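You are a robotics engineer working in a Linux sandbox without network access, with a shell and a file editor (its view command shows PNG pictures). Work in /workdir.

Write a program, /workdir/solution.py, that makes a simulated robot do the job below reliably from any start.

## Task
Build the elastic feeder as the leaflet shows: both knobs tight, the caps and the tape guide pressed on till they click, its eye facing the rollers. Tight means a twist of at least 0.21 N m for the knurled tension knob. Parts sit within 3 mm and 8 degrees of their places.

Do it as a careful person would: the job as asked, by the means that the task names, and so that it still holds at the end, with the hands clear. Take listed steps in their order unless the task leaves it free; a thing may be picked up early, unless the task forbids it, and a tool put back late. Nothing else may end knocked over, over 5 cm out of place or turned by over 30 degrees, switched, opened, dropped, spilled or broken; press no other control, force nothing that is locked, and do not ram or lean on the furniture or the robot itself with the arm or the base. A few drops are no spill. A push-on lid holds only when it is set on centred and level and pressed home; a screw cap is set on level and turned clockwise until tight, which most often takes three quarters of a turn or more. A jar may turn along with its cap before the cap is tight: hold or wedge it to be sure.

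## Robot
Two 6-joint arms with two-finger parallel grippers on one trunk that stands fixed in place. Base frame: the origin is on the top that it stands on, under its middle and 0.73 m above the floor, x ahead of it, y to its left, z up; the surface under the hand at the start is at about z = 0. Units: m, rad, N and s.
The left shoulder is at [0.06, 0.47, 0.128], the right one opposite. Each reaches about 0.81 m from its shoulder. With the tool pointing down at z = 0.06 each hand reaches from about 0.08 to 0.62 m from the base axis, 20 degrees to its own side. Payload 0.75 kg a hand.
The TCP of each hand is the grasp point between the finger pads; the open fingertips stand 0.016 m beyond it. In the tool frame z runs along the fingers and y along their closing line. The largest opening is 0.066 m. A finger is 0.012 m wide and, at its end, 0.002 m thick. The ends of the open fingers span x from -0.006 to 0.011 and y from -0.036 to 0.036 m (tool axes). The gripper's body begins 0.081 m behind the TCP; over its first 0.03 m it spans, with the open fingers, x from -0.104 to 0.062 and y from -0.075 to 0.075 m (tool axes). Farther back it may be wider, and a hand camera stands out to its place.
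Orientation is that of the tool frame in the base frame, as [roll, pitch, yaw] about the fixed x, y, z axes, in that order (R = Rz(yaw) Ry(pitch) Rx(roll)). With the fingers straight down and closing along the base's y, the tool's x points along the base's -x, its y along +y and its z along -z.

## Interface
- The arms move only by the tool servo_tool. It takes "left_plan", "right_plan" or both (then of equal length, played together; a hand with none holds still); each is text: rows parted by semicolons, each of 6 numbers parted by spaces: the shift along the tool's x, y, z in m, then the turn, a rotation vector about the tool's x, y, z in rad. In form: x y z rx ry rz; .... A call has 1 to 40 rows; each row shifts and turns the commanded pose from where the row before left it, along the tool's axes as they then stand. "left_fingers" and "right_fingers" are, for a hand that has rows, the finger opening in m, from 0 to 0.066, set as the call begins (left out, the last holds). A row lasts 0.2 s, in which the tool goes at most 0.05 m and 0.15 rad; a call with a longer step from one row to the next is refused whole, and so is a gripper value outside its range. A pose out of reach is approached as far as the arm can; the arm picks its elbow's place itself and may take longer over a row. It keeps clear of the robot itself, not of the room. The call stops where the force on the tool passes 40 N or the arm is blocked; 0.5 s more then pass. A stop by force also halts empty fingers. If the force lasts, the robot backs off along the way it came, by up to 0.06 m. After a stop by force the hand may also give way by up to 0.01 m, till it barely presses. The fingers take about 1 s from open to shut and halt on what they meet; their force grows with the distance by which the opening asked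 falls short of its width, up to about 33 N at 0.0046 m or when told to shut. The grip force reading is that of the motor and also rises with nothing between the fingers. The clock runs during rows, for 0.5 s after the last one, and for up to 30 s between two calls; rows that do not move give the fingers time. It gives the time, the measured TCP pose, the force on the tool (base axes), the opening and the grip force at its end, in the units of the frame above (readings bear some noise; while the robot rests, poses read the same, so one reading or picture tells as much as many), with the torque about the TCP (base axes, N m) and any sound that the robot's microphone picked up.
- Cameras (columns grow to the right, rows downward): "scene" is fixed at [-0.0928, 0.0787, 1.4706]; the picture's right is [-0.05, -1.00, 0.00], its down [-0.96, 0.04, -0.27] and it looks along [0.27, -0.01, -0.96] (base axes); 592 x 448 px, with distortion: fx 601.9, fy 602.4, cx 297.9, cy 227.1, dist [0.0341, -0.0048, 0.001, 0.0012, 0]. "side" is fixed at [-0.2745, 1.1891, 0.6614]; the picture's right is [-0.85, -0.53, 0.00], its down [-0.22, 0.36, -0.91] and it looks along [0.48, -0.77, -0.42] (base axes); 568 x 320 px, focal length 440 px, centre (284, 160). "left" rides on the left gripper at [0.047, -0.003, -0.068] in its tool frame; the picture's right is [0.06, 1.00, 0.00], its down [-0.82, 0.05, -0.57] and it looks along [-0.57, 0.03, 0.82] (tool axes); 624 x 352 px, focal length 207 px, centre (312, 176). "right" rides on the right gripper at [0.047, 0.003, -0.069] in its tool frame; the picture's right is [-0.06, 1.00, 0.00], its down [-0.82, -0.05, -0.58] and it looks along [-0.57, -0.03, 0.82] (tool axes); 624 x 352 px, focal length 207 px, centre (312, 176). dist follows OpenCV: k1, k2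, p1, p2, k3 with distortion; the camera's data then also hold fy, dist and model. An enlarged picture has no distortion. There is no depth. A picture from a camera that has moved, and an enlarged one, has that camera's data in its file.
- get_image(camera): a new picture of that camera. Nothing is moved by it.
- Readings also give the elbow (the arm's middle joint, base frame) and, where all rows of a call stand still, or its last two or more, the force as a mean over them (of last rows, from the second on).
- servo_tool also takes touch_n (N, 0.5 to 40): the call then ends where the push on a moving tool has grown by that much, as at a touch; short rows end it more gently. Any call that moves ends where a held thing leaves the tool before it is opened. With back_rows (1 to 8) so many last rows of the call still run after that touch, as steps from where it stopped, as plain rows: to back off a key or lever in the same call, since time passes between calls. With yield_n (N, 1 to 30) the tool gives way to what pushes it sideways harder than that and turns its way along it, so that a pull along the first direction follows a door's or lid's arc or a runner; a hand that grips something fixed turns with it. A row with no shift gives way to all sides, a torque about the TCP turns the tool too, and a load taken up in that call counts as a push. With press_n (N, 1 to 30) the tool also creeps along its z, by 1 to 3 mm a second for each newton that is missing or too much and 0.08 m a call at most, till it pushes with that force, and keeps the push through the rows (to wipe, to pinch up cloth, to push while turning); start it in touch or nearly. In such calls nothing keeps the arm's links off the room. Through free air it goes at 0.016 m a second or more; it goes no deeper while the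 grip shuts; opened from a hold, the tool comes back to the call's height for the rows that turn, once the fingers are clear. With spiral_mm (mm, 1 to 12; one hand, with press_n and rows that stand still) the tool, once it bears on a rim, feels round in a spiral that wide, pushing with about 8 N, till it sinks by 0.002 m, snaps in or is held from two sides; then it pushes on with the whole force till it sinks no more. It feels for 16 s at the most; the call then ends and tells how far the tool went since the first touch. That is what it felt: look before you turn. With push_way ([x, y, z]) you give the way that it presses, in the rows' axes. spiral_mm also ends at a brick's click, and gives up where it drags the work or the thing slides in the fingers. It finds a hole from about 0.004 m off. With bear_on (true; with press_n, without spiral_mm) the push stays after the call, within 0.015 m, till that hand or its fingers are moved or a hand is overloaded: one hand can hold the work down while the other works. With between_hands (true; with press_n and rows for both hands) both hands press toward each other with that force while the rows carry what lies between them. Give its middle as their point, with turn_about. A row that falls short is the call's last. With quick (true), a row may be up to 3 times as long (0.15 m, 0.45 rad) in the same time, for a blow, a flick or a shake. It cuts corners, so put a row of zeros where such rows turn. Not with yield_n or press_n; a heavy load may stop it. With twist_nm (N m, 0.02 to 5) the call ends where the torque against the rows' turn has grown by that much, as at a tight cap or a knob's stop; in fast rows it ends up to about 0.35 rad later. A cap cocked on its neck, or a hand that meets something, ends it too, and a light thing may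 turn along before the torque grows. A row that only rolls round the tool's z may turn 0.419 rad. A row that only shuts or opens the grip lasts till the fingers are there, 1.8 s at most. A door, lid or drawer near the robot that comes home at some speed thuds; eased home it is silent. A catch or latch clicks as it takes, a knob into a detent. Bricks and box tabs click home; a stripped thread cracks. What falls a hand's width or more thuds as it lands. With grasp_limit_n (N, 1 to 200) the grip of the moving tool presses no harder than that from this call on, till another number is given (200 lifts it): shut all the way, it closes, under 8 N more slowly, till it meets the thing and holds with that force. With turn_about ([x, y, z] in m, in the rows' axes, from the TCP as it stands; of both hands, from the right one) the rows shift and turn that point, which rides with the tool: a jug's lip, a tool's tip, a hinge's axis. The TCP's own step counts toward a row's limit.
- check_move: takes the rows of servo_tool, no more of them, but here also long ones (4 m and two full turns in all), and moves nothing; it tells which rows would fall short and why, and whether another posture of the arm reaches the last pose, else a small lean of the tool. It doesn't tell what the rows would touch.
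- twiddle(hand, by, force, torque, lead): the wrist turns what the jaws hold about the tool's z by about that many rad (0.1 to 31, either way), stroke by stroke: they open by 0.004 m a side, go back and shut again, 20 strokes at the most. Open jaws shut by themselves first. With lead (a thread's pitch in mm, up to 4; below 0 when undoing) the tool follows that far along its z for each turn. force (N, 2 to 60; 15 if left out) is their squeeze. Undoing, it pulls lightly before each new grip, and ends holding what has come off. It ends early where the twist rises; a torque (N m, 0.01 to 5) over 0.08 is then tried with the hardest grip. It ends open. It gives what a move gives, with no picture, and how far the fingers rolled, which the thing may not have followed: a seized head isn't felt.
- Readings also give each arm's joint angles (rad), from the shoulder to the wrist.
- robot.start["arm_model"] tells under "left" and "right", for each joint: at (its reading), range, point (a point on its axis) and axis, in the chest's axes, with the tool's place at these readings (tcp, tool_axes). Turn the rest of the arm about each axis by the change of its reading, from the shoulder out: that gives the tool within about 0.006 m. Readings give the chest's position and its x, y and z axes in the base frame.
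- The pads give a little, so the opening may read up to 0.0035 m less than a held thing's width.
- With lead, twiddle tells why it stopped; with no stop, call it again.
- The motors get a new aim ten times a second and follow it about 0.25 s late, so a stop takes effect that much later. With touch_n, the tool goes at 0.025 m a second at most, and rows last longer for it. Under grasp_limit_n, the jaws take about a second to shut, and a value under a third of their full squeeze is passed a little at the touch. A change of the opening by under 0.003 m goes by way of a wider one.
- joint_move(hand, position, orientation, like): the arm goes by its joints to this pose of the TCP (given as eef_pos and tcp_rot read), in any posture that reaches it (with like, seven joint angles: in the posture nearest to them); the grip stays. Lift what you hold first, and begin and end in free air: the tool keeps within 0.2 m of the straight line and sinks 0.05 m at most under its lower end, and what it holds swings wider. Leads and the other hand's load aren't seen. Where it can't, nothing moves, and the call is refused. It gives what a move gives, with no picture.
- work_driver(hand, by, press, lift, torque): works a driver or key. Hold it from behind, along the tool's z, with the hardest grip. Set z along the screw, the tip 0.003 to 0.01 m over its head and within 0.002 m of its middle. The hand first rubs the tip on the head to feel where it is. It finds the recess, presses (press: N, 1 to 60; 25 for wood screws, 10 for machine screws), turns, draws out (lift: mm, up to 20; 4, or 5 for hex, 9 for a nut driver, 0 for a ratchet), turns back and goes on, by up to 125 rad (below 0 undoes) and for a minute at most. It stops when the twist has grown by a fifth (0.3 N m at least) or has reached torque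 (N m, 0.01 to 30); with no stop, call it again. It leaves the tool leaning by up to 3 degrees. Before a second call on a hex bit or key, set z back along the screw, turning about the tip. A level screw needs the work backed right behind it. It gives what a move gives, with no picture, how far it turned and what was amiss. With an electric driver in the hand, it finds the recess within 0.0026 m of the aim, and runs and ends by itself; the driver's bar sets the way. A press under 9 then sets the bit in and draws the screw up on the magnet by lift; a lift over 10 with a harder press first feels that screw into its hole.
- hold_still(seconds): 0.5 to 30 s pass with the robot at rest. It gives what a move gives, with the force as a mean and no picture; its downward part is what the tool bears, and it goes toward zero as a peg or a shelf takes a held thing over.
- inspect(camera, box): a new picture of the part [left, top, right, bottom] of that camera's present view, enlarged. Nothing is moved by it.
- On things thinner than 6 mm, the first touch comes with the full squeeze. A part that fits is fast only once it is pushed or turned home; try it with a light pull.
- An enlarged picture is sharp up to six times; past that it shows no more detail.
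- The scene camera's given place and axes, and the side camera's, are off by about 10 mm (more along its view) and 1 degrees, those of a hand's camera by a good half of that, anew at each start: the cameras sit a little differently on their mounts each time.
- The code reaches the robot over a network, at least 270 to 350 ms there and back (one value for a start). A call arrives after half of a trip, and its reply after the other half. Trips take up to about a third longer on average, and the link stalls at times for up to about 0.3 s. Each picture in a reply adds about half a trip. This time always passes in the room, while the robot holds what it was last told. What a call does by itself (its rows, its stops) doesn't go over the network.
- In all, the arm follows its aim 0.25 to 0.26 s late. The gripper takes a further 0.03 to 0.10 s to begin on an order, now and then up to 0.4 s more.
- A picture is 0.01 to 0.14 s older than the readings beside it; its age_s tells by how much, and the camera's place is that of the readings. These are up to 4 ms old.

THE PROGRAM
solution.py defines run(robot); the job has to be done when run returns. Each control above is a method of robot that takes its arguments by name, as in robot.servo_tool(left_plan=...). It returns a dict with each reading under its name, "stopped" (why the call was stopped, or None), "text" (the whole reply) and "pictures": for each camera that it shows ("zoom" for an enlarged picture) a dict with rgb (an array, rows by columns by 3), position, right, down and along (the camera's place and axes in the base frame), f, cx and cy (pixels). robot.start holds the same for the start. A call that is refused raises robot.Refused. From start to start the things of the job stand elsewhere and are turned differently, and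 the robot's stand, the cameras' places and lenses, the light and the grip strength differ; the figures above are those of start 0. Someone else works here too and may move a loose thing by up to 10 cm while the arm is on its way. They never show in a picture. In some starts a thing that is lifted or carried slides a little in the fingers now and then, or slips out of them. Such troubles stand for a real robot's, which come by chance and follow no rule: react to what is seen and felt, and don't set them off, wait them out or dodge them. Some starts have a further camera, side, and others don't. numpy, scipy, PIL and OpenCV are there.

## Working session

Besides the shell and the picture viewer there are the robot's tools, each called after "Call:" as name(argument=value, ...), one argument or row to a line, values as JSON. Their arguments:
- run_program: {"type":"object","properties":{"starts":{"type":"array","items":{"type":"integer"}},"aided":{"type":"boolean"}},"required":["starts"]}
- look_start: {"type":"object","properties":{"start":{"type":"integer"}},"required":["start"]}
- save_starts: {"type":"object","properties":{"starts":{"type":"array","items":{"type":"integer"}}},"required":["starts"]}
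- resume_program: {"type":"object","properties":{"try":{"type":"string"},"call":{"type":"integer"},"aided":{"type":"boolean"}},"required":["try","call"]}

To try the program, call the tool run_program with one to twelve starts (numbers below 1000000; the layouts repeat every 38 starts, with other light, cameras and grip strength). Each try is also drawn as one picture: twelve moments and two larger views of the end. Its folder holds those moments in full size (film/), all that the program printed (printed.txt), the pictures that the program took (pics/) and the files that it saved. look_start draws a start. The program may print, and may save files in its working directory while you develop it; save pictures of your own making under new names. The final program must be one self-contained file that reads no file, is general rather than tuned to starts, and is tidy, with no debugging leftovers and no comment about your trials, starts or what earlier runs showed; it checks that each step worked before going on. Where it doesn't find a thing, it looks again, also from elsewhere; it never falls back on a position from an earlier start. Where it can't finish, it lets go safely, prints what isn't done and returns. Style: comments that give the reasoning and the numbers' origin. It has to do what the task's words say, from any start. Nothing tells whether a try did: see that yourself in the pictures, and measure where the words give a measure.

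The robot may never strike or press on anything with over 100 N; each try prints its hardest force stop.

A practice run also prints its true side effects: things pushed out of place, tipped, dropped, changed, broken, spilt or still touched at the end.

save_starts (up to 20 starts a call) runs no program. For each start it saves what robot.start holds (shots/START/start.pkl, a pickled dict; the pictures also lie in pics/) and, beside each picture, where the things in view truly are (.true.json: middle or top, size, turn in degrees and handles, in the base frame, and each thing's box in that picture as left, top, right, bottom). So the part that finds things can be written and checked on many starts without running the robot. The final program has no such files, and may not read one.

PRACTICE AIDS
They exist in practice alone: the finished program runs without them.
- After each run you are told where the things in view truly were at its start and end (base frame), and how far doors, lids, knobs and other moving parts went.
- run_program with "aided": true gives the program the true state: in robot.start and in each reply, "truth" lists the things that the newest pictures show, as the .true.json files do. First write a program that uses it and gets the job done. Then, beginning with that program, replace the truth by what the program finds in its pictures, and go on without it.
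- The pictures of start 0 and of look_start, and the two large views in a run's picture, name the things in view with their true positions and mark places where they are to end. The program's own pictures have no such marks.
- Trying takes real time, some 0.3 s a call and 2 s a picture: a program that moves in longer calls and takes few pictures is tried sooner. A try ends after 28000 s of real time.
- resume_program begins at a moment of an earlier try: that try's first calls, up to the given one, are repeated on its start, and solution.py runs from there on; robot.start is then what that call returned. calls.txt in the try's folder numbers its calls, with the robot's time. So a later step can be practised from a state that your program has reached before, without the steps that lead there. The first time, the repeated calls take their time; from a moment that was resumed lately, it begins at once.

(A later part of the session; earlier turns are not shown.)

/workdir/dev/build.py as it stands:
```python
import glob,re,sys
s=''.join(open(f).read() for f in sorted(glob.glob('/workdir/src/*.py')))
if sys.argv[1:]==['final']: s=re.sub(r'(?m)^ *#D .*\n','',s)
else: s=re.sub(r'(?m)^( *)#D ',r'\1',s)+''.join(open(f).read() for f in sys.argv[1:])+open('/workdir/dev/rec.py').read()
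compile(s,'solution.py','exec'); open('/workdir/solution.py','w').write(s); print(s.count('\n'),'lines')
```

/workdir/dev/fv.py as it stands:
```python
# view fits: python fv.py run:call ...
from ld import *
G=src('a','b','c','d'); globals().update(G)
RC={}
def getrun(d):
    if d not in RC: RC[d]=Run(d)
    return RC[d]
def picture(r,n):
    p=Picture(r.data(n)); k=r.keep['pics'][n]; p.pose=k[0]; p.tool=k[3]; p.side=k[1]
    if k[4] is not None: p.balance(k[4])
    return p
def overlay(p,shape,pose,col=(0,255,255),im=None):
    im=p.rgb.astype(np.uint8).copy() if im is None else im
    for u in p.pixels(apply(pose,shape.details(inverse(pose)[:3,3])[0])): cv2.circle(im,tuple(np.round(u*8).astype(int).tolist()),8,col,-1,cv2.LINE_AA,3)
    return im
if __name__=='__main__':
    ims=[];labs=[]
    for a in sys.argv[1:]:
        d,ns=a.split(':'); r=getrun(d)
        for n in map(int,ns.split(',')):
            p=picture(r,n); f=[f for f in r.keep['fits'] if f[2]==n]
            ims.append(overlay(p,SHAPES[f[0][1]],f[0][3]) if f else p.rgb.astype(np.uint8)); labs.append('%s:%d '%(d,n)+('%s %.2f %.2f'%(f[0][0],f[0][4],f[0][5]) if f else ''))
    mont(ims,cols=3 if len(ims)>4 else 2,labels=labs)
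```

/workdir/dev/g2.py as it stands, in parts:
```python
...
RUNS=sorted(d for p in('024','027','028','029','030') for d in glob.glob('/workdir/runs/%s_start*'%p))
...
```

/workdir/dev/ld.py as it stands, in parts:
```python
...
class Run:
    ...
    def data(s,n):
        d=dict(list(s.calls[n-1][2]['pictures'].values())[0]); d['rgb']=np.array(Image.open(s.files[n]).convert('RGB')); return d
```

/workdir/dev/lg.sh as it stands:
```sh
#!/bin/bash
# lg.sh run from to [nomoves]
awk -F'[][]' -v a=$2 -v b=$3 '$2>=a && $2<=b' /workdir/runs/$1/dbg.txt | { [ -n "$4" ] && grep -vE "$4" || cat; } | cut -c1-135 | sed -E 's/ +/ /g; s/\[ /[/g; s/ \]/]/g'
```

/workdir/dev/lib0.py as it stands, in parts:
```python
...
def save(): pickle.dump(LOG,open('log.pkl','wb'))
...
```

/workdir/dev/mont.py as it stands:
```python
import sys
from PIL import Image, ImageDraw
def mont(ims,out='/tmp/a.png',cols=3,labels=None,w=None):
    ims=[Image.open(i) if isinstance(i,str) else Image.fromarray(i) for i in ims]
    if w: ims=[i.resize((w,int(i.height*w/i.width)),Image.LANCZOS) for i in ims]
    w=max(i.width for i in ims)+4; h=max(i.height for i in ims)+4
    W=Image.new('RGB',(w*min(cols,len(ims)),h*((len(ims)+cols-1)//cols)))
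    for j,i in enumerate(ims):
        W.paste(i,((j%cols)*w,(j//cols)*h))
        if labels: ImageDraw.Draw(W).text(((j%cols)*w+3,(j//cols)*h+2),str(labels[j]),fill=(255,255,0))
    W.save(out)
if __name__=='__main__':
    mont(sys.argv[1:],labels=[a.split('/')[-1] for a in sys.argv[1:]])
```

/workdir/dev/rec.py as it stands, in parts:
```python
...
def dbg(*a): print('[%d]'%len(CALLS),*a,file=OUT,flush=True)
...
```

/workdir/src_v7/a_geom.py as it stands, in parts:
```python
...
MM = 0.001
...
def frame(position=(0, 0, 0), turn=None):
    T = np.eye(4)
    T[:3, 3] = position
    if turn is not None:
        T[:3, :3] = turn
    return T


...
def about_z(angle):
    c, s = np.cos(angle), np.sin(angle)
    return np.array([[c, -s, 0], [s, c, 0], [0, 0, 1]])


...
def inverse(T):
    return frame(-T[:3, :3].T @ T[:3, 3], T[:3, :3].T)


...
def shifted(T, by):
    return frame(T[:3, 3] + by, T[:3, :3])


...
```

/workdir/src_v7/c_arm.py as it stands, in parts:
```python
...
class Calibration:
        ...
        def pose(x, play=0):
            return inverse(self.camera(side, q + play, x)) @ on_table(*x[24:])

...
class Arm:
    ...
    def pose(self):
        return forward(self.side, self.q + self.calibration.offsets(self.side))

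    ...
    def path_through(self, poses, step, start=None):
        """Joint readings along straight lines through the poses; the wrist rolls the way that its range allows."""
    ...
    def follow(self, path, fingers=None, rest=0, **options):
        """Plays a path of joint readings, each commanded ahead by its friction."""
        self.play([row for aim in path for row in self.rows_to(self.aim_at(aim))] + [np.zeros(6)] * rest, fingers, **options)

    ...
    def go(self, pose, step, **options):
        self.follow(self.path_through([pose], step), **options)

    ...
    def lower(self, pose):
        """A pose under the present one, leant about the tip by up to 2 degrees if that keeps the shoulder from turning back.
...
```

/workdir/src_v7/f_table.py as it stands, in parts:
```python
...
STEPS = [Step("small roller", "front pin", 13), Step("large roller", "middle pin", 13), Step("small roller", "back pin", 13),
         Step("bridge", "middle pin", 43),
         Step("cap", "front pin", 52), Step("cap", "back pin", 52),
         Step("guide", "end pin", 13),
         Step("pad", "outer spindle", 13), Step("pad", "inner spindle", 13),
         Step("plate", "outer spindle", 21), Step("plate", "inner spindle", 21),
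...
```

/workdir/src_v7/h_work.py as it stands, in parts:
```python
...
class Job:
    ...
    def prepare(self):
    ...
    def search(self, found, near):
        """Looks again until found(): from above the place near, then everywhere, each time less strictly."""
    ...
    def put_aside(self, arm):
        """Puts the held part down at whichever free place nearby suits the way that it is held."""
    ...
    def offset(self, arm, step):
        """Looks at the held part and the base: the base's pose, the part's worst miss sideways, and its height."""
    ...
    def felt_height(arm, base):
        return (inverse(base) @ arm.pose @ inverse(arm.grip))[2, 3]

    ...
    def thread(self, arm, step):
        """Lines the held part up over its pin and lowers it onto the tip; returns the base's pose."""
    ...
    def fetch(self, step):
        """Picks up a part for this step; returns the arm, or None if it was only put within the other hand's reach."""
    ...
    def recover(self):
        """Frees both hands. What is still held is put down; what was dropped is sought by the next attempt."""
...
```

```bash
cd /workdir/dev && grep -nE "force|blocked|reach" ../runs/028_start23/dbg.txt | cut -c1-170; n=$(grep -E "force|blocked" ../runs/028_start23/dbg.txt | head -1 | awk -F'[][]' '{print $2}'); ./lg.sh 028_start23 $((n-9)) $((n+5)) ' base '; echo; ./lg.sh 028_start24 284 305 ' base '
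```

```text
371:[314]   . r 5 [ 330. -114.  109.] err [-0.2 -0.  18.6] F [-1. -0. -0.] w 29.8 t [ 0.  0. -2.  1.] stopped in row 5 (right hand): the force on the tool passed its limi
[305] offset [-1.56 -1.19] miss 1.96 over entry 19.4 [-0.3 0.2 -0.2]
[306] . r 0 [335. -117. 143.] err [0.1 1.1 -0.4] F [-0. 1. 1.] w 29.8 t [0. 0. -2. 1.] 
[307] . r 0 [330. -115. 131.] err [0.3 -0.8 0.] F [-0. 1. 2.] w 29.8 t [0. 0. -2. 1.] 
[308] load pad [5.5 -0.1 19.9] moved [-0.1 -0.1 -0.2] [-0. 0. -0.] 0.73
[309] offset [-0.25 1.31] miss 1.33 over entry 5.3 [0. 0.2 -0.]
[310] . r 0 [329. -114. 119.] err [-0.6 0.6 -0.] F [0. 1. 1.] w 29.8 t [0. 0. -2. 1.] 
[310] entered pad -6.0 
[311] load pad [5.3 -0.1 20.1] moved [0.1 -0.2 -0.2] [-0.3 -0. -0.] 0.75
[312] offset [1.23 0.43] miss 1.30 over entry -6.0 [-0.4 -0. 0.3]
[313] . r 5 [330. -114. 110.] err [-0.2 0.1 5.] F [-4. -8. 16.] w 29.8 t [0. 0. -2. 1.] 
[314] . r 5 [330. -114. 109.] err [-0.2 -0. 18.6] F [-1. -0. -0.] w 29.8 t [0. 0. -2. 1.] stopped in row 5 (right hand): the fo
[314] pressed pad height 75.7 []
[315] . r 2 [330. -114. 109.] err [0. -0. 0.] F [-1. -1. -0.] w 29.8 t [0. 0. -2. 1.] 
[316] . r 5 [331. -114. 109.] err [0.3 0.1 0.1] F [0. 0. 1.] w 40.0 t [0. 0. -2. 1.] thud
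[318] on pin pad [0.1 1.3 0.2] yaw 0.0 0.67
[319] . r 7 [330. -115. 214.] err [-0.5 -0.8 3.4] F [0. 0. -2.] w 40.0 t [0. 0. -2. 1.] 
[319] DONE the pad on the outer spindle
[319] == the pad on the inner spindle left cost 1.5 direct [0.229 0.211] tilt 0.24 lean 0.0

[284] . l 0 [618. 427. 30.] err [-0.4 -0.5 -1.3] F [-0. -1. 1.] w 48.0 t [0. -0. -1. 2.] 
[285] measure pad [-0.2 0.3] yaw 0 z 3.5 0.37
[286] . l 0 [618. 423. 44.] err [0.5 1.8 -2.4] F [1. 0. -2.] w 48.0 t [0. 0. -0. 4.] 
[287] . l 0 [618. 428. 34.] err [0.1 -0. 0.] F [1. 1. 1.] w 48.0 t [0. 0. -0. 4.] 
[289] leans pad [0.43, 0.42] [0.31 0.3 0.26 0.42 0.28 0.17 0.27 0.26 0.31 0.31 0.29 0.28 0.41 0.28 0.16 0.27 0.25 0.32]
[289] measure pad [0.8 -0.] yaw 0 z 2.0 0.43
[290] . l 0 [619. 428. 26.] err [0.1 0.7 5.5] F [-4. -1. 11.] w 47.8 t [0. 0. -0. 4.] 
[291] . l 0 [619. 428. 26.] err [0.3 0.8 11.] F [-7. 1. 17.] w 47.8 t [0. 0. -0. 4.] 
[292] . l 2 [621. 429. 31.] err [2. 1.2 -1.4] F [1. -0. -2.] w 47.9 t [0. 0. -0. 4.] 
[293] . l 0 [619. 423. 43.] err [0.9 1. -1.8] F [0. -0. -2.] w 47.9 t [0. 0. -0. 4.] 
[294] . l 0 [619. 429. 32.] err [-0. 1.1 -0.1] F [0. 0. 0.] w 47.9 t [0. 0. -0. 4.] 
[295] measure pad [-0.7 0.2] yaw 0 z 4.1 0.38
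[296] . l 0 [618. 422. 45.] err [0.6 0.7 -1.6] F [0. 0. -2.] w 47.9 t [0. -0. -0. 1.] 
[297] . l 0 [618. 428. 34.] err [-0. 0. -0.] F [0. -1. 0.] w 47.9 t [0. -0. -0. 1.] 
[298] measure pad [0.6 -0.2] yaw 0 z 2.4 0.35
[299] . l 0 [619. 428. 26.] err [0.4 0.6 5.2] F [-3. 0. 16.] w 48.0 t [0. -0. 0. 1.] 
[300] . l 0 [619. 428. 26.] err [0. 0.6 10.4] F [-6. 1. 19.] w 48.0 t [0. -0. 0. 1.] 
[301] . l 2 [619. 428. 32.] err [0.1 0.2 -1.3] F [0. 0. -1.] w 48.0 t [0. -0. 0. 1.] 
[302] . l 0 [619. 428. 25.] err [0.7 0.1 5.1] F [-1. 0. 15.] w 48.1 t [0. -0. 0. 1.] 
[303] . l 0 [620. 428. 25.] err [0.8 0.5 10.2] F [-5. 1. 16.] w 47.8 t [0. -0. 0. 1.] 
[304] . l 2 [617. 429. 33.] err [-1.2 0.9 -0.4] F [1. -1. -3.] w 48.0 t [0. -0. 0. 1.] 
[304] SETBACK the fingers don't get down round the pad
[305] . l 10 [600. 431. 113.] err [2.1 1.3 -10.4] F [3. -1. -0.] w 48.0 t [0. -0. 0. 1.] 
[305] == the pad on the outer spindle left cost 0.6 direct [0.617 0.428] tilt 0.00 lean 0.0
```

```bash
cd /workdir/dev && ./lg.sh 028_start21 616 625 ' base '; echo; ./lg.sh 028_start25 532 541 ' base '; echo;  ./lg.sh 028_start24 338 350 ' base '; cat > g4.py <<'E'
from g2 import *
import re,collections
out=collections.defaultdict(list)
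for d in RUNS:
    L=open(d+'/dbg.txt').read().split('\n')
    for i,l in enumerate(L):
        if ' pressed ' in l:
            kind=re.search(r'pressed (.*) height',l)[1]; j=i-1; errs=[]
            while j>0 and not re.search('entered|offset|on pin',L[j]):
                m=re.search(r'\[ *(\S+) +(\S+) +(\S+) *\] err \[ *(\S+) +(\S+) +(\S+) *\] F \[ *(\S+) +(\S+) +(\S+) *\]',L[j])
                if m: errs.append((float(m[6]),float(m[9]),float(m[3])))
                j-=1
            errs=errs[::-1]
            if kind in('cap','guide'): continue
            e=np.array(errs[:-1] if len(errs)>1 else errs)
            out[kind].append(e[:,0].max())
            if e[:,0].max()>3: print(os.path.basename(d),l[:45],e[:,0].tolist(),e[:,1].tolist(),re.search(r'offset.*?miss \S+|$',L[j])[0])
print({k:np.percentile(v,[50,90]).round(1).tolist() for k,v in out.items()})
E
python g4.py
```

```text
[616] load collar [2. -0.1 17.] moved [0. -0.1 -0.1] [-0.1 -0.1 0.] 0.7
[617] offset [-0.06 0.38] miss 0.38 over entry -7.4 [-0.1 -0. -0.4]
[618] . l 4 [132. -48. 106.] err [-0.7 0.2 -0.9] F [0. 0. 0.] w 24.9 t [-0. -0. -1. 1.] 
[619] . l 4 [132. -48. 106.] err [-0.5 0.1 6.8] F [-0. 4. 16.] w 24.9 t [-0. -0. -1. 1.] 
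[620] . l 6 [132. -48. 106.] err [-0.5 0.1 6.8] F [-1. 2. 18.] w 24.9 t [-0. -0. -1. 1.] 
[620] pressed collar height 6.7 []
[621] . l 2 [132. -48. 106.] err [-0.6 0.1 0.1] F [-1. 4. 4.] w 24.9 t [-0. -0. -1. 1.] 
[622] . l 5 [132. -47. 101.] err [-0.1 1.1 -4.6] F [-0. 3. 0.] w 33.7 t [-0. -0. -1. 1.] 
[624] on pin collar [-0.1 0.3 7.4] yaw 0.0 0.69
[625] . l 3 [133. -48. 136.] err [1. 0. -2.6] F [-0. 1. -2.] w 33.7 t [-0. -0. -1. 1.] 
[625] SETBACK the collar on the inner spindle isn't down

[532] load collar [3.7 0.7 17.3] moved [-0. -0. 0.1] [-0. 0. -0.] 0.69
[533] offset [0.13 0.28] miss 0.31 over entry -8.1 [-0.2 0.2 0.3]
[534] . l 4 [340. -11. 107.] err [1.3 0.3 -0.6] F [-1. 0. 7.] w 24.4 t [1. 1. -1. -5.] 
[535] . l 4 [340. -11. 107.] err [1.2 0.1 7.7] F [-3. 2. 18.] w 24.4 t [1. 1. -1. -5.] 
[536] . l 6 [340. -11. 107.] err [1. 0.2 7.6] F [-2. 2. 18.] w 24.4 t [1. 1. -1. -5.] 
[536] pressed collar height 7.6 []
[537] . l 2 [340. -11. 107.] err [1.1 0. 0.1] F [-2. 4. 6.] w 24.4 t [1. 1. -1. -5.] 
[538] . l 5 [340. -11. 107.] err [1. 0.2 0.1] F [-0. 0. 0.] w 34.0 t [1. 1. -1. -5.] 
[540] on pin collar [0.2 0.3 7.7] yaw -0.0 0.7
[541] . l 3 [341. -11. 143.] err [1.7 0.1 3.] F [-1. 1. -2.] w 34.0 t [1. 1. -1. -5.] 
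[541] SETBACK the collar on the outer spindle isn't down

[338] offset [0.31 -1.35] miss 1.38 over entry -6.4 [-0.2 -0.1 -0.2]
[339] . l 5 [319. 113. 104.] err [-0.5 1.7 0.6] F [-2. 1. 3.] w 30.1 t [-1. 1. -1. -0.] 
[340] . l 5 [319. 113. 90.] err [-0.3 1.8 1.6] F [-2. -0. 2.] w 30.1 t [-1. 1. -1. -0.] 
[341] . l 5 [320. 113. 75.] err [-0.3 1.8 1.] F [-3. 2. 4.] w 30.1 t [-1. 1. -1. -0.] 
[342] . l 5 [320. 113. 61.] err [-0.1 1.6 0.5] F [-2. 2. 4.] w 30.1 t [-1. 1. -1. -0.] 
[343] . l 5 [320. 113. 46.] err [-0.2 1.5 0.1] F [-2. 2. 3.] w 30.1 t [-1. 1. -1. -0.] 
[344] . l 5 [320. 113. 35.] err [0.1 1.5 3.7] F [-2. 2. 18.] w 30.1 t [-1. 1. -1. -0.] 
[345] . l 6 [320. 112. 36.] err [0. 1.5 3.9] F [-1. 2. 19.] w 30.1 t [-1. 1. -1. -0.] 
[345] pressed pad height 3.9 []
[346] . l 2 [320. 112. 36.] err [-0. 1.4 0.] F [1. -0. 9.] w 30.1 t [-1. 1. -1. -0.] 
[347] . l 5 [320. 112. 36.] err [-0.2 1.2 0.] F [-1. 0. 9.] w 40.4 t [-1. 1. -1. -0.] 
[349] on pin pad [1.1 -0.3 -0.4] yaw 0.0 0.34
[350] . l 7 [321. 113. 135.] err [1. 2.1 -1.7] F [1. 0. -3.] w 40.4 t [-1. 1. -1. -0.] 
[350] SETBACK the pad on the outer spindle isn't down
024_start11 [351] pressed pad height 76.0 [] [5.0] [17.0] offset [ 0.06 -0.82] miss 0.82
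024_start11 [459] pressed spool height 59.2 [] [4.4] [9.0] offset [-0.01  0.03] miss 0.03
024_start15 [692] pressed collar height -1.5 [] [-0.5, 5.6] [1.0, 16.0] offset [-0.05  0.06] miss 0.08
024_start18 [358] pressed pad height 76.5 [] [5.5] [15.0] offset [-1.14  0.31] miss 1.18
024_start18 [618] pressed collar height 7.0 [] [-1.0, 7.5] [8.0, 16.0] offset [-0.71 -0.76] miss 1.04
024_start6 [325] pressed pad height -2.2 [] [4.8, 1.1, -1.8, -1.9, -1.2, -1.0] [17.0, 1.0, 1.0, 1.0, 2.0, 1.0] offset [-0.13  0.47] miss 0.49
024_start6 [404] pressed plate height -1.9 [] [5.3, -1.7, -1.8, -0.6, 0.1] [15.0, 2.0, 1.0, 0.0, 1.0] offset [-0.59  0.01] miss 0.59
024_start9 [519] pressed plate height -1.3 [] [5.2, -0.9, 0.0, -0.2, 0.1] [13.0, 1.0, 2.0, 2.0, 2.0] offset [0.04 0.09] miss 0.10
024_start9 [594] pressed spool height 0.0 [] [5.2, 2.8, 3.1, 0.8, 0.7] [19.0, -1.0, 6.0, 3.0, 4.0] offset [ 0.34 -0.5 ] miss 0.60
024_start9 [629] pressed spool height -0.1 [] [4.3, -0.5, -0.5, -0.1, 0.2] [19.0, 1.0, 1.0, 0.0, 6.0] offset [-0.39  0.58] miss 0.70
027_start10 [561] pressed spool height -0.3 [] [4.7, -1.5, -0.8, 0.1, 0.3] [17.0, 2.0, 2.0, 1.0, 1.0] offset [-0.58 -0.13] miss 0.60
027_start12 [344] pressed pad height 0.2 [] [5.6, -1.1, -0.9, -1.4, -2.5, 0.7] [18.0, 2.0, 2.0, 2.0, 2.0, 11.0] offset [-0.31  0.1 ] miss 0.33
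027_start12 [376] pressed plate height -1.1 [] [6.2, 0.3, -0.0, 0.2, 0.2] [17.0, 2.0, 1.0, 1.0, 1.0] offset [0.32 0.39] miss 0.50
027_start12 [444] pressed spool height 0.7 [] [5.4, 0.0, 0.5, -0.4, 0.8] [20.0, 1.0, 1.0, 2.0, 8.0] offset [0.26 0.04] miss 0.27
027_start12 [476] pressed spool height 0.8 [] [-1.3, 0.3, 3.3, 1.3, 2.2] [0.0, 1.0, 5.0, 2.0, 4.0] offset [ 0.39 -0.24] miss 0.46
027_start12 [506] pressed collar height -1.0 [] [-0.7, 6.2] [11.0, 21.0] offset [ 0.11 -0.48] miss 0.49
027_start13 [508] pressed spool height 1.2 [] [5.6, -0.4, 3.4, 1.9, 1.5] [16.0, 2.0, 4.0, 3.0, 5.0] offset [0.24 0.05] miss 0.25
027_start14 [381] pressed pad height 0.0 [] [5.5, -0.5, -0.5, -1.4, -1.6, 0.3] [19.0, 0.0, 1.0, 1.0, 1.0, 13.0] offset [-0.99 -0.65] miss 1.18
027_start14 [481] pressed spool height 0.1 [] [4.6, 1.7, 1.6, -0.4, 0.2] [19.0, 2.0, 4.0, 3.0, 7.0] offset [-0.87 -0.36] miss 0.95
027_start14 [513] pressed spool height 0.0 [] [5.0, -0.6, 0.7, -0.0, -0.1] [17.0, 1.0, 1.0, 2.0, 12.0] offset [-0.72 -0.21] miss 0.75
027_start14 [575] pressed collar height 6.5 [] [-0.1, 6.7] [1.0, 20.0] offset [-0.56 -0.08] miss 0.56
027_start16 [614] pressed plate height 0.2 [] [6.0, -1.1, -0.5, -0.4, 0.6] [17.0, 1.0, 2.0, 1.0, 4.0] offset [-0.23 -0.13] miss 0.26
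027_start19 [432] pressed plate height -3.4 [] [6.3, -0.2, -1.8, -1.0, -1.2] [12.0, 0.0, 1.0, 1.0, 1.0] offset [-0.4   0.54] miss 0.67
027_start19 [567] pressed collar height -1.7 [] [-0.3, 5.0] [2.0, 13.0] offset [ 0.12 -0.34] miss 0.37
028_start21 [395] pressed pad height 75.2 [] [4.7] [16.0] offset [-0.27 -0.17] miss 0.32
028_start21 [434] pressed plate height -2.0 [] [6.1, 6.1, -1.8, -1.3, -0.6] [12.0, -0.0, 0.0, 1.0, 1.0] offset [ 0.65 -0.72] miss 0.97
028_start21 [469] pressed plate height -2.6 [] [5.8, 1.0, -1.2, -2.4, -1.5] [18.0, 0.0, 0.0, 1.0, 6.0] offset [ 0.38 -0.82] miss 0.90
028_start21 [502] pressed spool height 59.6 [] [4.9] [16.0] offset [ 0.65 -0.7 ] miss 0.96
028_start21 [620] pressed collar height 6.7 [] [-0.9, 6.8] [0.0, 16.0] offset [-0.06  0.38] miss 0.38
028_start21 [637] pressed collar height 3.3 [] [-0.7, 0.3, -1.8, -5.4, 3.5] [0.0, 2.0, 2.0, 0.0, 11.0] 
028_start23 [314] pressed pad height 75.7 [] [5.0] [16.0] offset [1.23 0.43] miss 1.30
028_start24 [345] pressed pad height 3.9 [] [0.6, 1.6, 1.0, 0.5, 0.1, 3.7] [3.0, 2.0, 4.0, 4.0, 3.0, 18.0] offset [ 0.31 -1.35] miss 1.38
028_start24 [395] pressed pad height 0.0 [] [5.1, 0.6, 1.0, -0.3, 0.9, 1.1] [17.0, 2.0, 2.0, 2.0, 2.0, 2.0] offset [-0.81 -0.15] miss 0.83
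028_start24 [428] pressed plate height 58.2 [] [5.7] [16.0] offset [ 0.25 -0.66] miss 0.71
028_start25 [308] pressed pad height 76.5 [] [5.5] [16.0] offset [-0.44  0.34] miss 0.56
028_start25 [349] pressed pad height 2.7 [] [-1.6, -3.5, -1.2, -1.2, -0.4, 3.3] [3.0, 2.0, 2.0, 1.0, 2.0, 8.0] offset [-0.02 -0.27] miss 0.27
028_start25 [536] pressed collar height 7.6 [] [-0.6, 7.7] [7.0, 18.0] offset [0.13 0.28] miss 0.31
028_start26 [368] pressed pad height -0.1 [] [4.9, 0.2, -1.2, 0.0, -0.9, 0.5] [18.0, 2.0, 1.0, 2.0, 2.0, 6.0] offset [-0.49 -0.16] miss 0.52
028_start26 [406] pressed pad height -0.6 [] [5.2, 0.2, -6.3, -1.4, -1.8, 0.1] [16.0, 2.0, 1.0, 2.0, 1.0, 9.0] offset [-0.49  0.81] miss 0.94
028_start26 [505] pressed plate height -2.8 [] [5.6, -0.3, -0.2, -0.1, -0.7] [16.0, 1.0, 1.0, 1.0, 1.0] offset [ 0.21 -0.57] miss 0.61
028_start27 [344] pressed pad height 75.8 [] [4.9] [15.0] offset [-0.63 -0.67] miss 0.92
028_start27 [485] pressed spool height 0.3 [] [4.9, -0.1, -0.8, -1.6, 0.1] [15.0, 0.0, -0.0, 0.0, 4.0] offset [ 1.13 -0.14] miss 1.14
028_start27 [517] pressed collar height 6.7 [] [0.0, 6.7] [2.0, 15.0] offset [ 0.13 -0.31] miss 0.34
028_start27 [546] pressed collar height 7.4 [] [-0.3, 7.4] [1.0, 17.0] offset [-0.29 -0.61] miss 0.67
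{'small roller': [0.0, 0.5], 'large roller': [0.2, 0.5], 'bridge': [0.6, 1.2], 'pad': [1.2, 5.3], 'plate': [0.3, 5.9], 'spool': [0.9, 4.9], 'collar': [0.2, 6.7], 'knob': [2.0, 2.6]}
```

```bash
cd /workdir/dev && python - <<'E'
from ld import *
ims=[]
for d,ns in (('028_start25',(540,)),('028_start21',(623,624)),('028_start23',(318,))):
    r=Run(d)
    for n in ns:
        if n in r.files: ims.append(r.data(n)['rgb'])
im=np.vstack([np.hstack(ims[:2]),np.hstack(ims[2:4])]); Image.fromarray(im).save('/tmp/a.png')
E
cat e14.py | head -40
```

```text
def truth_near(robot,arm,part):
    rep_=robot.get_image(camera=arm.side); tr=rep_.get('truth')
    if tr is None: return None
    tr=tr['things'] if isinstance(tr,dict) else tr
    tr=sorted([x for x in tr if part.kind.split()[-1] in x['name']],key=lambda t:np.linalg.norm(np.array(t['centre'][:2])-part.position[:2]))
    return tr and (tr[0]['name'],'tilt',tr[0]['tilt'],'z',tr[0]['centre'][2],'off',np.round(1e3*(np.array(tr[0]['centre'][:2])-part.position[:2])))
def topple(job,part,rnd):
    sur=Surroundings(job.table,part); source=sur.site(part.pose); plans=[]; shape=part.shape; lean=part.lean+ON_SIDE
    for arm in job.arms:
        spots=sur.free_places([part.position,SHOULDER[arm.side]],12)
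        for yaw,tilt in ((0,STEEP),(np.pi,-STEEP),(0,0)):
            turns=[yaw] if part.lean==ON_SIDE else ROUND if part.kind!='guide' or not tilt else [np.pi/2,-np.pi/2]
            grip=min([grip_across(shape,part.lean,t,tilt) for t in turns],key=lambda g:source.cost(arm,g))
            c=source.cost(arm,grip)+10*(not tilt); l=lean if tilt else part.lean; last=grip_across(shape,l,yaw,-tilt)
            for spot in spots:
                for t in ROUND[::2]:
                    site=sur.site(on_table(*spot[:2],t)); plans.append((c+site.cost(arm,last)+rnd.uniform(0,3),arm,grip,site,last))
    class C: pass
    c=C(); c.cost,c.arm,c.grip,c.target,c.last_grip=min(plans,key=lambda p:p[0]); c.part,c.source,c.spin=part,source,0.
    dbg('TOPPLE',part.kind,part.lean,'cost %.1f'%c.cost,c.arm.side)
    if not np.isfinite(c.cost): return False
    job.pick(c,part.winding); job.put_down(c.arm,c.target,c.last_grip); job.lift(c.arm)
    dbg('TOPPLED',part.kind,round(part.lean,2),truth_near(job.arms[0].robot,c.arm,part)); return True
def run(robot):
    job=Job(robot); KEEP['job']=job; job.prepare(); rnd=np.random.default_rng(int(robot.start['left_eef_pos'][0]*1e5))
    for kind,goal in TESTS:
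        try:
            parts=[p for p in job.table.loose if p.kind==kind and not p.lean]; part=parts[rnd.integers(len(parts))]
            for _ in range(4):
                try:
                    if part.lean>=goal or not topple(job,part,rnd): break
                except Setback as s:
                    dbg('topple setback',s); job.recover()
            twins=[p for p in job.table.loose if p.kind==kind and p is not part]
            job.table.loose.remove(part); hint=part.position+np.r_[rnd.uniform(-.05,.05,2),0]; truly=part.position
            step=next(s for s in STEPS if s.kind==kind)
            def action():
                if kind in job.table.missing():
                    job.search(lambda:kind not in job.table.missing(),hint)
```

View /tmp/a.png

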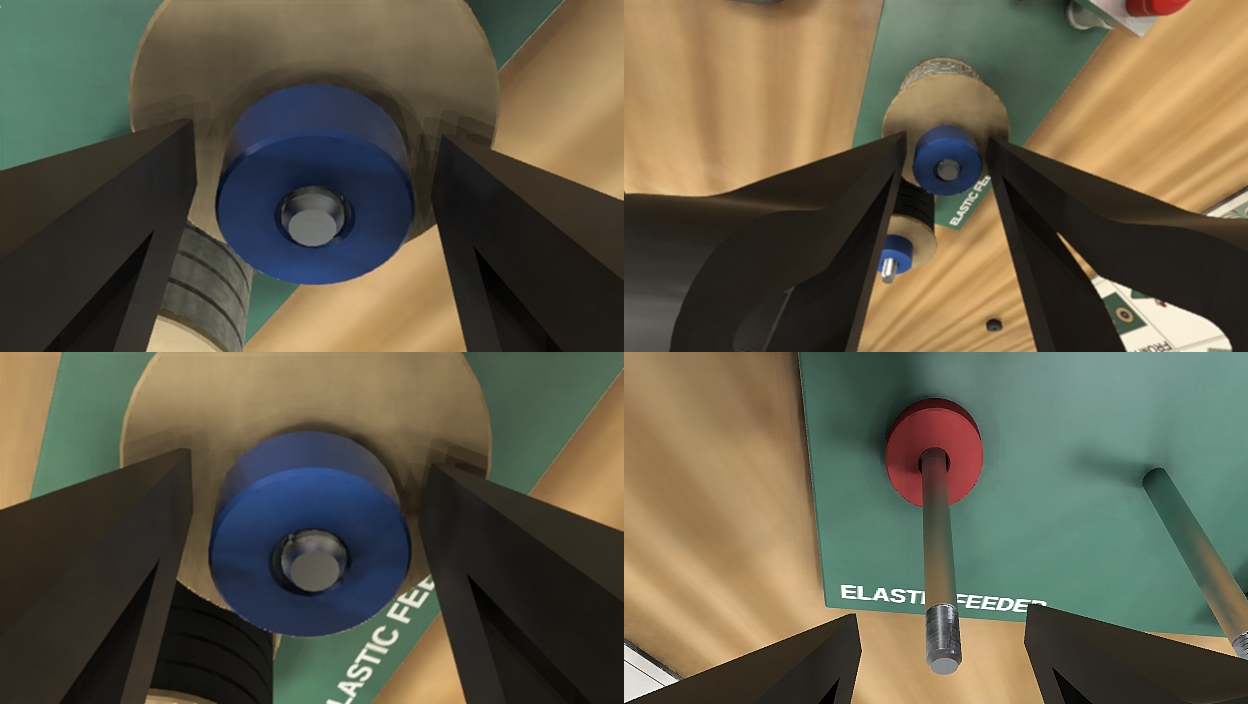

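```bash
cd /workdir
cat > dev/g5.py <<'E'

LEDGE=89*MM
def run(robot):
    job=Job(robot); KEEP['job']=job; job.prepare(); rnd=np.random.default_rng(int(robot.start['left_eef_pos'][0]*1e5))
    for step in (STEPS[7],STEPS[12],STEPS[13]):
      try:
        arm=None
        while arm is None: arm=job.fetch(step)
        def at(h,aside=0): return shifted(base@step.at(h)@arm.grip,aside)
        def off():
            b=job.offset(arm,step)[0]; return b,((arm.pose@inverse(arm.grip))-b@step.seat)[:3,3]*[1,1,0]
        for trial in range(8):
            base=job.thread(arm,step); a=rnd.uniform(0,7); aside=about_z(a)[:,0]*1.0*MM
            arm.go(arm.lower(at(LEDGE-4*MM,aside)),step=4*MM,rest=1)
            def caught(): return job.felt_height(arm,base)>LEDGE-2*MM
            how=trial%3; n=0; hs=[job.felt_height(arm,base)]
            while caught() and n<5:
                n+=1
                if how==0:
                    arm.go(at(LEDGE+4*MM,aside),step=4*MM,rest=1); base,o=off(); aside=aside-o; dbg('o',(o/MM).round(2))
                    arm.go(arm.lower(at(LEDGE-4*MM,aside)),step=4*MM,rest=1)
                elif how==1:
                    poses=[shifted(base@step.at(LEDGE-2*MM)@frame(turn=about_z(t))@arm.grip,aside) for t in (0.2,-0.2,0.2,0)]
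                    arm.follow(arm.path_through(poses+[at(LEDGE-4*MM,aside)],4*MM),rest=1)
                else:
                    a=n*1.2; poses=[at(LEDGE+2*MM,aside)]
                    for k,h in enumerate(np.linspace(1,-2.5,7)): poses+=[at(LEDGE+h*MM,aside+about_z(a+k*2.75)[:,0]*2*MM)]*2
                    arm.follow(arm.path_through(poses+[at(LEDGE-4*MM,aside)],4*MM),rest=1)
                hs.append(job.felt_height(arm,base))
            dbg('TRIAL',step.kind,arm.side,'how',how,'pecks',n,'STILL' if caught() else 'ok',((np.array(hs)-LEDGE)/MM).round(1))
            arm.go(at(step.entry+.018),step=6*MM)
        job.put_aside(arm)
      except Setback as s:
        dbg('SETBACK',s); job.recover()
E
python dev/build.py dev/g5.py
```

```text
2312 lines
```

Call:
run_program(
  starts=[21,25],
  aided=true,
)

```text
start 21: the program ran to its end; ended at 656 s after 457 calls; force stops 0; side effects: none; picture: runs/029_start21/film.png
truly, at the start (base frame, m): feeder base middle [0.155, -0.029, 0.052], turned 92.0 degrees; brake pad middle [0.393, -0.051, 0.004], turned -4.0 degrees; spool plate middle [0.442, 0.363, 0.005], turned -8.0 degrees; black elastic spool middle [0.085, 0.276, 0.026], turned -146.0 degrees; spool collar middle [0.349, 0.176, 0.006], turned 134.0 degrees; brake pad middle [0.417, 0.216, 0.004], turned -149.0 degrees; spool plate middle [0.301, 0.256, 0.005], turned 33.0 degrees; white elastic spool middle [0.301, 0.102, 0.026], turned -107.0 degrees; spool collar middle [0.268, -0.04, 0.006], turned 84.0 degrees; small roller middle [0.131, -0.226, 0.015], turned 137.0 degrees; large roller middle [0.496, -0.374, 0.015], turned 53.0 degrees; small roller middle [0.324, -0.002, 0.015], turned -140.0 degrees;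 roller bridge middle [0.359, -0.533, 0.005], turned -90.0 degrees; knurled tension knob middle [0.411, -0.125, 0.008], turned -67.0 degrees; knurled tension knob middle [0.419, -0.383, 0.008], turned 36.0 degrees; pin cap middle [0.294, -0.385, 0.009], turned -7.0 degrees
truly, at the end (base frame, m): feeder base middle [0.152, -0.049, 0.052], turned 91.0 degrees; brake pad middle [0.349, -0.322, 0.004], turned 58.0 degrees; spool plate middle [0.442, 0.363, 0.005], turned -8.0 degrees; black elastic spool middle [0.085, 0.276, 0.026], turned -146.0 degrees; spool collar middle [0.349, 0.176, 0.006], turned 134.0 degrees; brake pad middle [0.417, 0.216, 0.004], turned -149.0 degrees; spool plate middle [0.301, 0.256, 0.005], turned 33.0 degrees; white elastic spool middle [0.283, 0.124, 0.026], turned -107.0 degrees; spool collar middle [0.331, -0.423, 0.006], turned 24.0 degrees; small roller middle [0.131, -0.226, 0.015], turned 137.0 degrees; large roller middle [0.496, -0.374, 0.015], turned 53.0 degrees; small roller middle [0.324, -0.002, 0.015], turned -140.0 degrees; roller bridge middle [0.359, -0.533, 0.005], turned -90.0 degrees; knurled tension knob middle [0.411, -0.125, 0.008], turned -67.0 degrees; knurled tension knob middle [0.419, -0.383, 0.008], turned 36.0 degrees; pin cap middle [0.294, -0.385, 0.009], turned -7.0 degrees

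start 25: the program ran to its end; ended at 718 s after 508 calls; force stops 0; side effects: none; picture: runs/029_start25/film.png
truly, at the start (base frame, m): feeder base middle [0.325, -0.11, 0.052], turned -90.0 degrees; brake pad middle [0.561, 0.188, 0.004], turned -116.0 degrees; spool plate middle [0.559, 0.306, 0.005], turned -23.0 degrees; black elastic spool middle [0.228, 0.394, 0.026], turned 112.0 degrees; spool collar middle [0.481, 0.25, 0.006], turned -119.0 degrees; brake pad middle [0.43, 0.006, 0.004], turned 28.0 degrees; spool plate middle [0.422, 0.099, 0.005], turned -111.0 degrees; white elastic spool middle [0.21, 0.199, 0.026], turned -79.0 degrees; spool collar middle [0.294, 0.082, 0.006], turned -135.0 degrees; small roller middle [0.44, -0.049, 0.015], turned -171.0 degrees; large roller middle [0.467, -0.127, 0.015], turned -161.0 degrees; small roller middle [0.346, -0.334, 0.015], turned 176.0 degrees; roller bridge middle [0.182, -0.269, 0.005], turned 101.0 degrees; knurled tension knob middle [0.631, -0.398, 0.008], turned -159.0 degrees; knurled tension knob middle [0.509, -0.453, 0.008], turned -104.0 degrees; pin cap middle [0.42, -0.115, 0.009], turned -103.0 degrees
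truly, at the end (base frame, m): feeder base middle [0.325, -0.11, 0.052], turned -90.0 degrees; brake pad middle [0.561, 0.188, 0.004], turned -116.0 degrees; spool plate middle [0.559, 0.306, 0.005], turned -23.0 degrees; black elastic spool middle [0.228, 0.394, 0.026], turned 112.0 degrees; spool collar middle [0.481, 0.25, 0.006], turned -119.0 degrees; brake pad middle [0.348, 0.278, 0.004], turned 5.0 degrees; spool plate middle [0.422, 0.099, 0.005], turned -111.0 degrees; white elastic spool middle [0.14, 0.206, 0.026], turned -102.0 degrees; spool collar middle [0.297, -0.018, 0.019], turned -130.0 degrees; small roller middle [0.44, -0.049, 0.015], turned -171.0 degrees; large roller middle [0.467, -0.127, 0.015], turned -161.0 degrees; small roller middle [0.346, -0.334, 0.015], turned 176.0 degrees; roller bridge middle [0.182, -0.269, 0.005], turned 101.0 degrees; knurled tension knob middle [0.631, -0.398, 0.008], turned -159.0 degrees; knurled tension knob middle [0.509, -0.453, 0.008], turned -104.0 degrees; pin cap middle [0.42, -0.115, 0.009], turned -103.0 degrees
```

```bash
cd /workdir; grep -hE "TRIAL|SETB|Error" runs/029_*/dbg.txt | cut -c1-110 | sed -E 's/ +/ /g; s/TRIAL //'
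```

```text
[86] pad right how 0 pecks 0 ok [-4.1]
[103] pad right how 1 pecks 0 ok [-2.9]
[117] pad right how 2 pecks 1 ok [ 0.2 -5.4]
[142] pad right how 0 pecks 3 ok [-0. 0.1 0.1 -3.1]
[158] pad right how 1 pecks 3 ok [ 0. -0.2 -0.1 -4.3]
[172] pad right how 2 pecks 1 ok [-0.3 -4.8]
[211] SETBACK the pad can't be made out in the hand
[300] SETBACK the spool won't go onto the pin
[339] collar right how 0 pecks 0 ok [-4.6]
[352] collar right how 1 pecks 0 ok [-5.1]
[365] collar right how 2 pecks 0 ok [-5.3]
[382] collar right how 0 pecks 0 ok [-3.3]
[395] collar right how 1 pecks 0 ok [-3.8]
[408] collar right how 2 pecks 0 ok [-3.9]
[429] collar right how 0 pecks 1 ok [ 0.5 -5.5]
[442] collar right how 1 pecks 0 ok [-3.9]
[446] SETBACK the place for the collar is taken
[84] pad left how 0 pecks 0 ok [-4.5]
[97] pad left how 1 pecks 0 ok [-5.7]
[112] pad left how 2 pecks 2 ok [ 0.3 0.4 -4.2]
[125] pad left how 0 pecks 0 ok [-3.7]
[143] pad left how 1 pecks 5 ok [ 0.4 0.4 0.4 0.5 0.5 -3.9]
[169] pad left how 2 pecks 1 ok [ 0.6 -2.8]
[182] pad left how 0 pecks 0 ok [-4.5]
[200] pad left how 1 pecks 5 STILL [-0.3 -1.2 -0.7 -0.3 -0.1 -0.1]
[240] spool left how 0 pecks 0 ok [-4.1]
[253] spool left how 1 pecks 0 ok [-6.7]
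[270] spool left how 2 pecks 0 ok [-6.]
[287] spool left how 0 pecks 0 ok [-5.2]
[308] spool left how 1 pecks 0 ok [-7.9]
[321] spool left how 2 pecks 0 ok [-5.7]
[342] spool left how 0 pecks 1 ok [-1.2 -2.9]
[352] SETBACK the spool can't be made out in the hand
[408] collar left how 0 pecks 1 ok [ 0.2 -8.2]
[421] collar left how 1 pecks 0 ok [-5.]
[434] collar left how 2 pecks 0 ok [-5.]
[447] collar left how 0 pecks 0 ok [-5.6]
[464] collar left how 1 pecks 0 ok [-5.3]
[477] collar left how 2 pecks 0 ok [-5.3]
[494] collar left how 0 pecks 0 ok [-4.1]
[506] SETBACK the collar slipped out
```

```bash
cd /workdir/dev && grep ' base ' ../runs/029_start21/dbg.txt | awk -F'[][]' '{split($4,a," "); if (NR>1 && (abs(a[1]-x)>1.5 || abs(a[2]-y)>1.5)) print $2, $3, $4; x=a[1]; y=a[2]} function abs(v){return v<0?-v:v}'; ./lg.sh 029_start21 172 211 ' base | o ' | cut -c1-105 | grep -vE "\. r 0" | head -40
```

```text
16  base left surprise 6.0  155.4 -22.   94.8
19  base left surprise 4.8  147.7 -29.3  92.2
25  base left surprise 4.8  145.5 -31.   92.8
34  base right surprise 3.9  143.8 -30.7  92.6
40  base right surprise 2.7  139.9 -30.9  92.1
43  base right surprise 12.3  141.5 -27.8  92.1
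207  base right surprise 108.8  140.3 -36.5  91.4
331  base right surprise 46.6  139.7 -47.9  91. 
[172] . r 18 [133. -124. 102.] err [0.8 -0.3 -0.8] F [-1. -4. 2.] w 30.4 t [0. -1. -2. 2.] 
[172] TRIAL pad right how 2 pecks 1 ok [-0.3 -4.8]
[173] . r 7 [133. -125. 138.] err [0.1 -0.3 -2.5] F [-0. 0. -1.] w 30.4 t [0. -1. -2. 2.] 
[174] . r 4 [140. -126. 150.] err [1.3 -0.5 -2.5] F [0. 1. -2.] w 30.4 t [0. -1. -2. 2.] 
[176] load pad [1.6 -0.6 17.6] moved [-0.1 -0.1 0.2] [0. 0.2 -0.] 0.7
[177] offset [-0.58 0.02] miss 0.59 over entry 17.9 [0.1 0.2 0.1]
[180] load pad [1.6 -0.6 17.6] moved [-0.1 0. -0.] [0.1 0.3 -0.] 0.7
[181] offset [-0.77 -0.76] miss 1.08 over entry 5.2 [0.3 0.1 0.]
[184] load pad [1.6 -0.6 17.8] moved [0. -0. -0.2] [0.1 0.2 -0.] 0.7
[185] offset [-0.22 0.5] miss 0.54 over entry 5.6 [0. 0.1 -0.]
[188] load pad [1.5 -0.6 17.9] moved [0.1 -0. -0.1] [0. 0.2 -0.] 0.7
[189] offset [-0.52 -0.41] miss 0.66 over entry 4.2 [0.1 0.1 -0.1]
[190] entered pad -6.7 
[191] load pad [1.3 -0.6 18.2] moved [0.2 0. -0.2] [0.1 0.3 -0.] 0.71
[192] offset [-0.24 -0.06] miss 0.25 over entry -7.4 [0.2 0.4 -0.1]
[193] . r 5 [134. -124. 107.] err [0.4 0.6 3.4] F [-2. -4. 18.] w 30.4 t [0. -0. -3. 3.] 
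[194] . r 4 [134. -125. 108.] err [0.4 -0.1 -2.9] F [-2. 0. -3.] w 30.4 t [0. -0. -3. 3.] 
[195] load pad [0.7 -0.9 19.] moved [0.6 -0.4 -0.8] [0.1 0.3 -0.] 0.58
[196] load pad [0.2 -0.7 19.8] moved [1.1 -0.4 -1.5] [0.2 1.7 -0.] 0.61
[197] offset [2.62 -1.32] miss 2.93 over entry -13.6 [0.5 1.3 -0.5]
[198] . r 3 [133. -126. 107.] err [1.2 3.2 2.2] F [0. 6. 4.] w 30.4 t [0. -0. -3. 3.] 
[199] . r 3 [133. -126. 110.] err [0.8 3.4 -2.6] F [2. 11. -4.] w 30.4 t [0. -0. -3. 3.] 
[200] load pad [-1.4 -1.2 22.8] moved [1.9 -0.8 -2.9] [-0.2 0.5 -0.] 0.45
[201] load pad [-3.5 -1. 25.2] moved [4.4 -1. -5.1] [-0.1 0.7 -0.] 0.53
[202] offset [9.51 -1.97] miss 9.72 over entry -16.6 [0.1 -0.7 -0.9]
[203] . r 5 [131. -133. 113.] err [1.4 11.5 4.] F [3. 22. 0.] w 30.4 t [0. -0. -3. 3.] 
[204] . r 3 [130. -137. 115.] err [0.7 7.6 -1.6] F [4. 20. -4.] w 30.4 t [0. -0. -3. 3.] 
[205] load pad [-13.7 -0.2 23.7] moved [11.8 -0.8 1.8] [0.1 -0.1 0.] 0.16
[206] load pad [-8. -1.9 36.9] moved [6.6 -2.2 -11.] [4.3 24.6 -0.3] 0.36
[207] offset [49.58 -7.53] miss 50.14 over entry -25.9 [4.7 20.9 -1.8]
[208] . r 24 [107. -246. 94.] err [-0.1 0.7 -3.1] F [-0. 3. -1.] w 30.4 t [0. -0. -3. 3.] 
[209] . r 7 [106. -251. 95.] err [0. -1. -2.4] F [0. 3. 0.] w 30.4 t [0. -0. -3. 3.] 
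[210] load pad [-139.6 17.4 80.6] moved [236. 2. 40.9] [-0. -0. -0.] 0.02
[211] load pad [-88.5 11.4 78.] moved [155.6 1.4 14.7] [3.8 14.7 -0.4] 0.15
[211] SETBACK the pad can't be made out in the hand
```

```bash
cd /workdir/dev && python fv.py 029_start21:191,195,196,200; python -c "
from PIL import Image; im=Image.open('/tmp/a.png'); print(im.size)"; ./lg.sh 029_start25 340 352 ' base | o ' | cut -c1-105 | grep -vE "\. l 0"; ./lg.sh 029_start21 225 300 'base | o |load| \. ' | cut -c1-80 | grep -vE "measure" | head -30
```

```text
(1256, 712)
[340] load spool [17.1 0.7 39.5] moved [2.1 1.7 -2.2] [0.2 -0.4 -0.] 0.59
[341] offset [0.71 3.38] miss 3.45 over entry -17.7 [-0.2 -0.2 0.4]
[342] . l 3 [339. -90. 133.] err [4.9 -1.1 3.] F [8. -14. 1.] w 53.6 t [1. 1. 1. 1.] 
[342] TRIAL spool left how 0 pecks 1 ok [-1.2 -2.9]
[343] . l 7 [338. -91. 166.] err [1.3 -0.3 -0.9] F [-4. 6. -3.] w 53.6 t [1. 1. 1. 1.] 
[344] . l 5 [331. -91. 200.] err [0.7 -0.6 -2.4] F [-0. -0. -3.] w 53.6 t [1. 1. 1. 1.] 
[346] load spool [19.4 2.6 43.4] moved [-1.5 1.5 -4.7] [0.4 -0.2 0.1] 0.4
[347] load spool [11.6 1.8 50.] moved [7.8 5.6 -7.5] [1.7 -3.1 -0.] 0.44
[348] offset [3.83 7.11] miss 8.08 over entry 0.9 [0.7 -2.8 1.6]
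[351] load spool [25.9 10.9 76.1] moved [-10.4 7.7 -33.8] [-0. -0. -0.] 0.18
[352] load spool [57.6 17.9 72.3] moved [-44.5 0.3 -43.6] [-12.5 22.5 -0.1] 0.27
[352] SETBACK the spool can't be made out in the hand
[228] == the white spool on the inner spindle left cost 0.0 direct [0.288 0.104]
[248] offset [0.93 -2.05] miss 2.25 over entry 14.2 [0.1 -0.2 0.3]
[252] offset [2.11 -0.44] miss 2.16 over entry 0.7 [-0.1 -0.7 0.1]
[256] offset [-0.9 1.6] miss 1.84 over entry 3.1 [0.3 -0.1 0.1]
[260] offset [-0.47 -0.58] miss 0.75 over entry 5.1 [-0.2 0.1 0.1]
[264] offset [0.85 0.23] miss 0.88 over entry 5.0 [-0.1 0.1 -0.]
[265] entered spool -0.1 BLOCKED
[267] offset [0.6 0.02] miss 0.60 over entry 0.5 [-0.1 0.5 0.]
[270] offset [0.7 0.07] miss 0.71 over entry 8.9 [-0. -0.4 0.]
[274] offset [1.32 0.41] miss 1.39 over entry 4.7 [-0.1 -0.1 -0.]
[278] offset [0.66 1.78] miss 1.90 over entry 4.7 [0.2 -0.3 0.]
[282] offset [0.08 -0.94] miss 0.94 over entry 5.2 [-0.1 0.1 -0.4]
[286] offset [1.2 0.22] miss 1.22 over entry 4.2 [-0.2 -0.2 0.1]
[287] entered spool 0.0 BLOCKED
[289] offset [0.6 0.03] miss 0.60 over entry 0.4 [-0.3 0.6 0.3]
[292] offset [1.18 -0.48] miss 1.27 over entry 10.0 [-0.2 -0.5 0.4]
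[296] offset [0.38 0.37] miss 0.53 over entry 5.0 [-0.1 -0.3 -0.]
[297] entered spool 0.1 BLOCKED
[299] offset [-0.16 0.2] miss 0.26 over entry 0.5 [-0.1 0.3 -0.]
[300] SETBACK the spool won't go onto the pin
```

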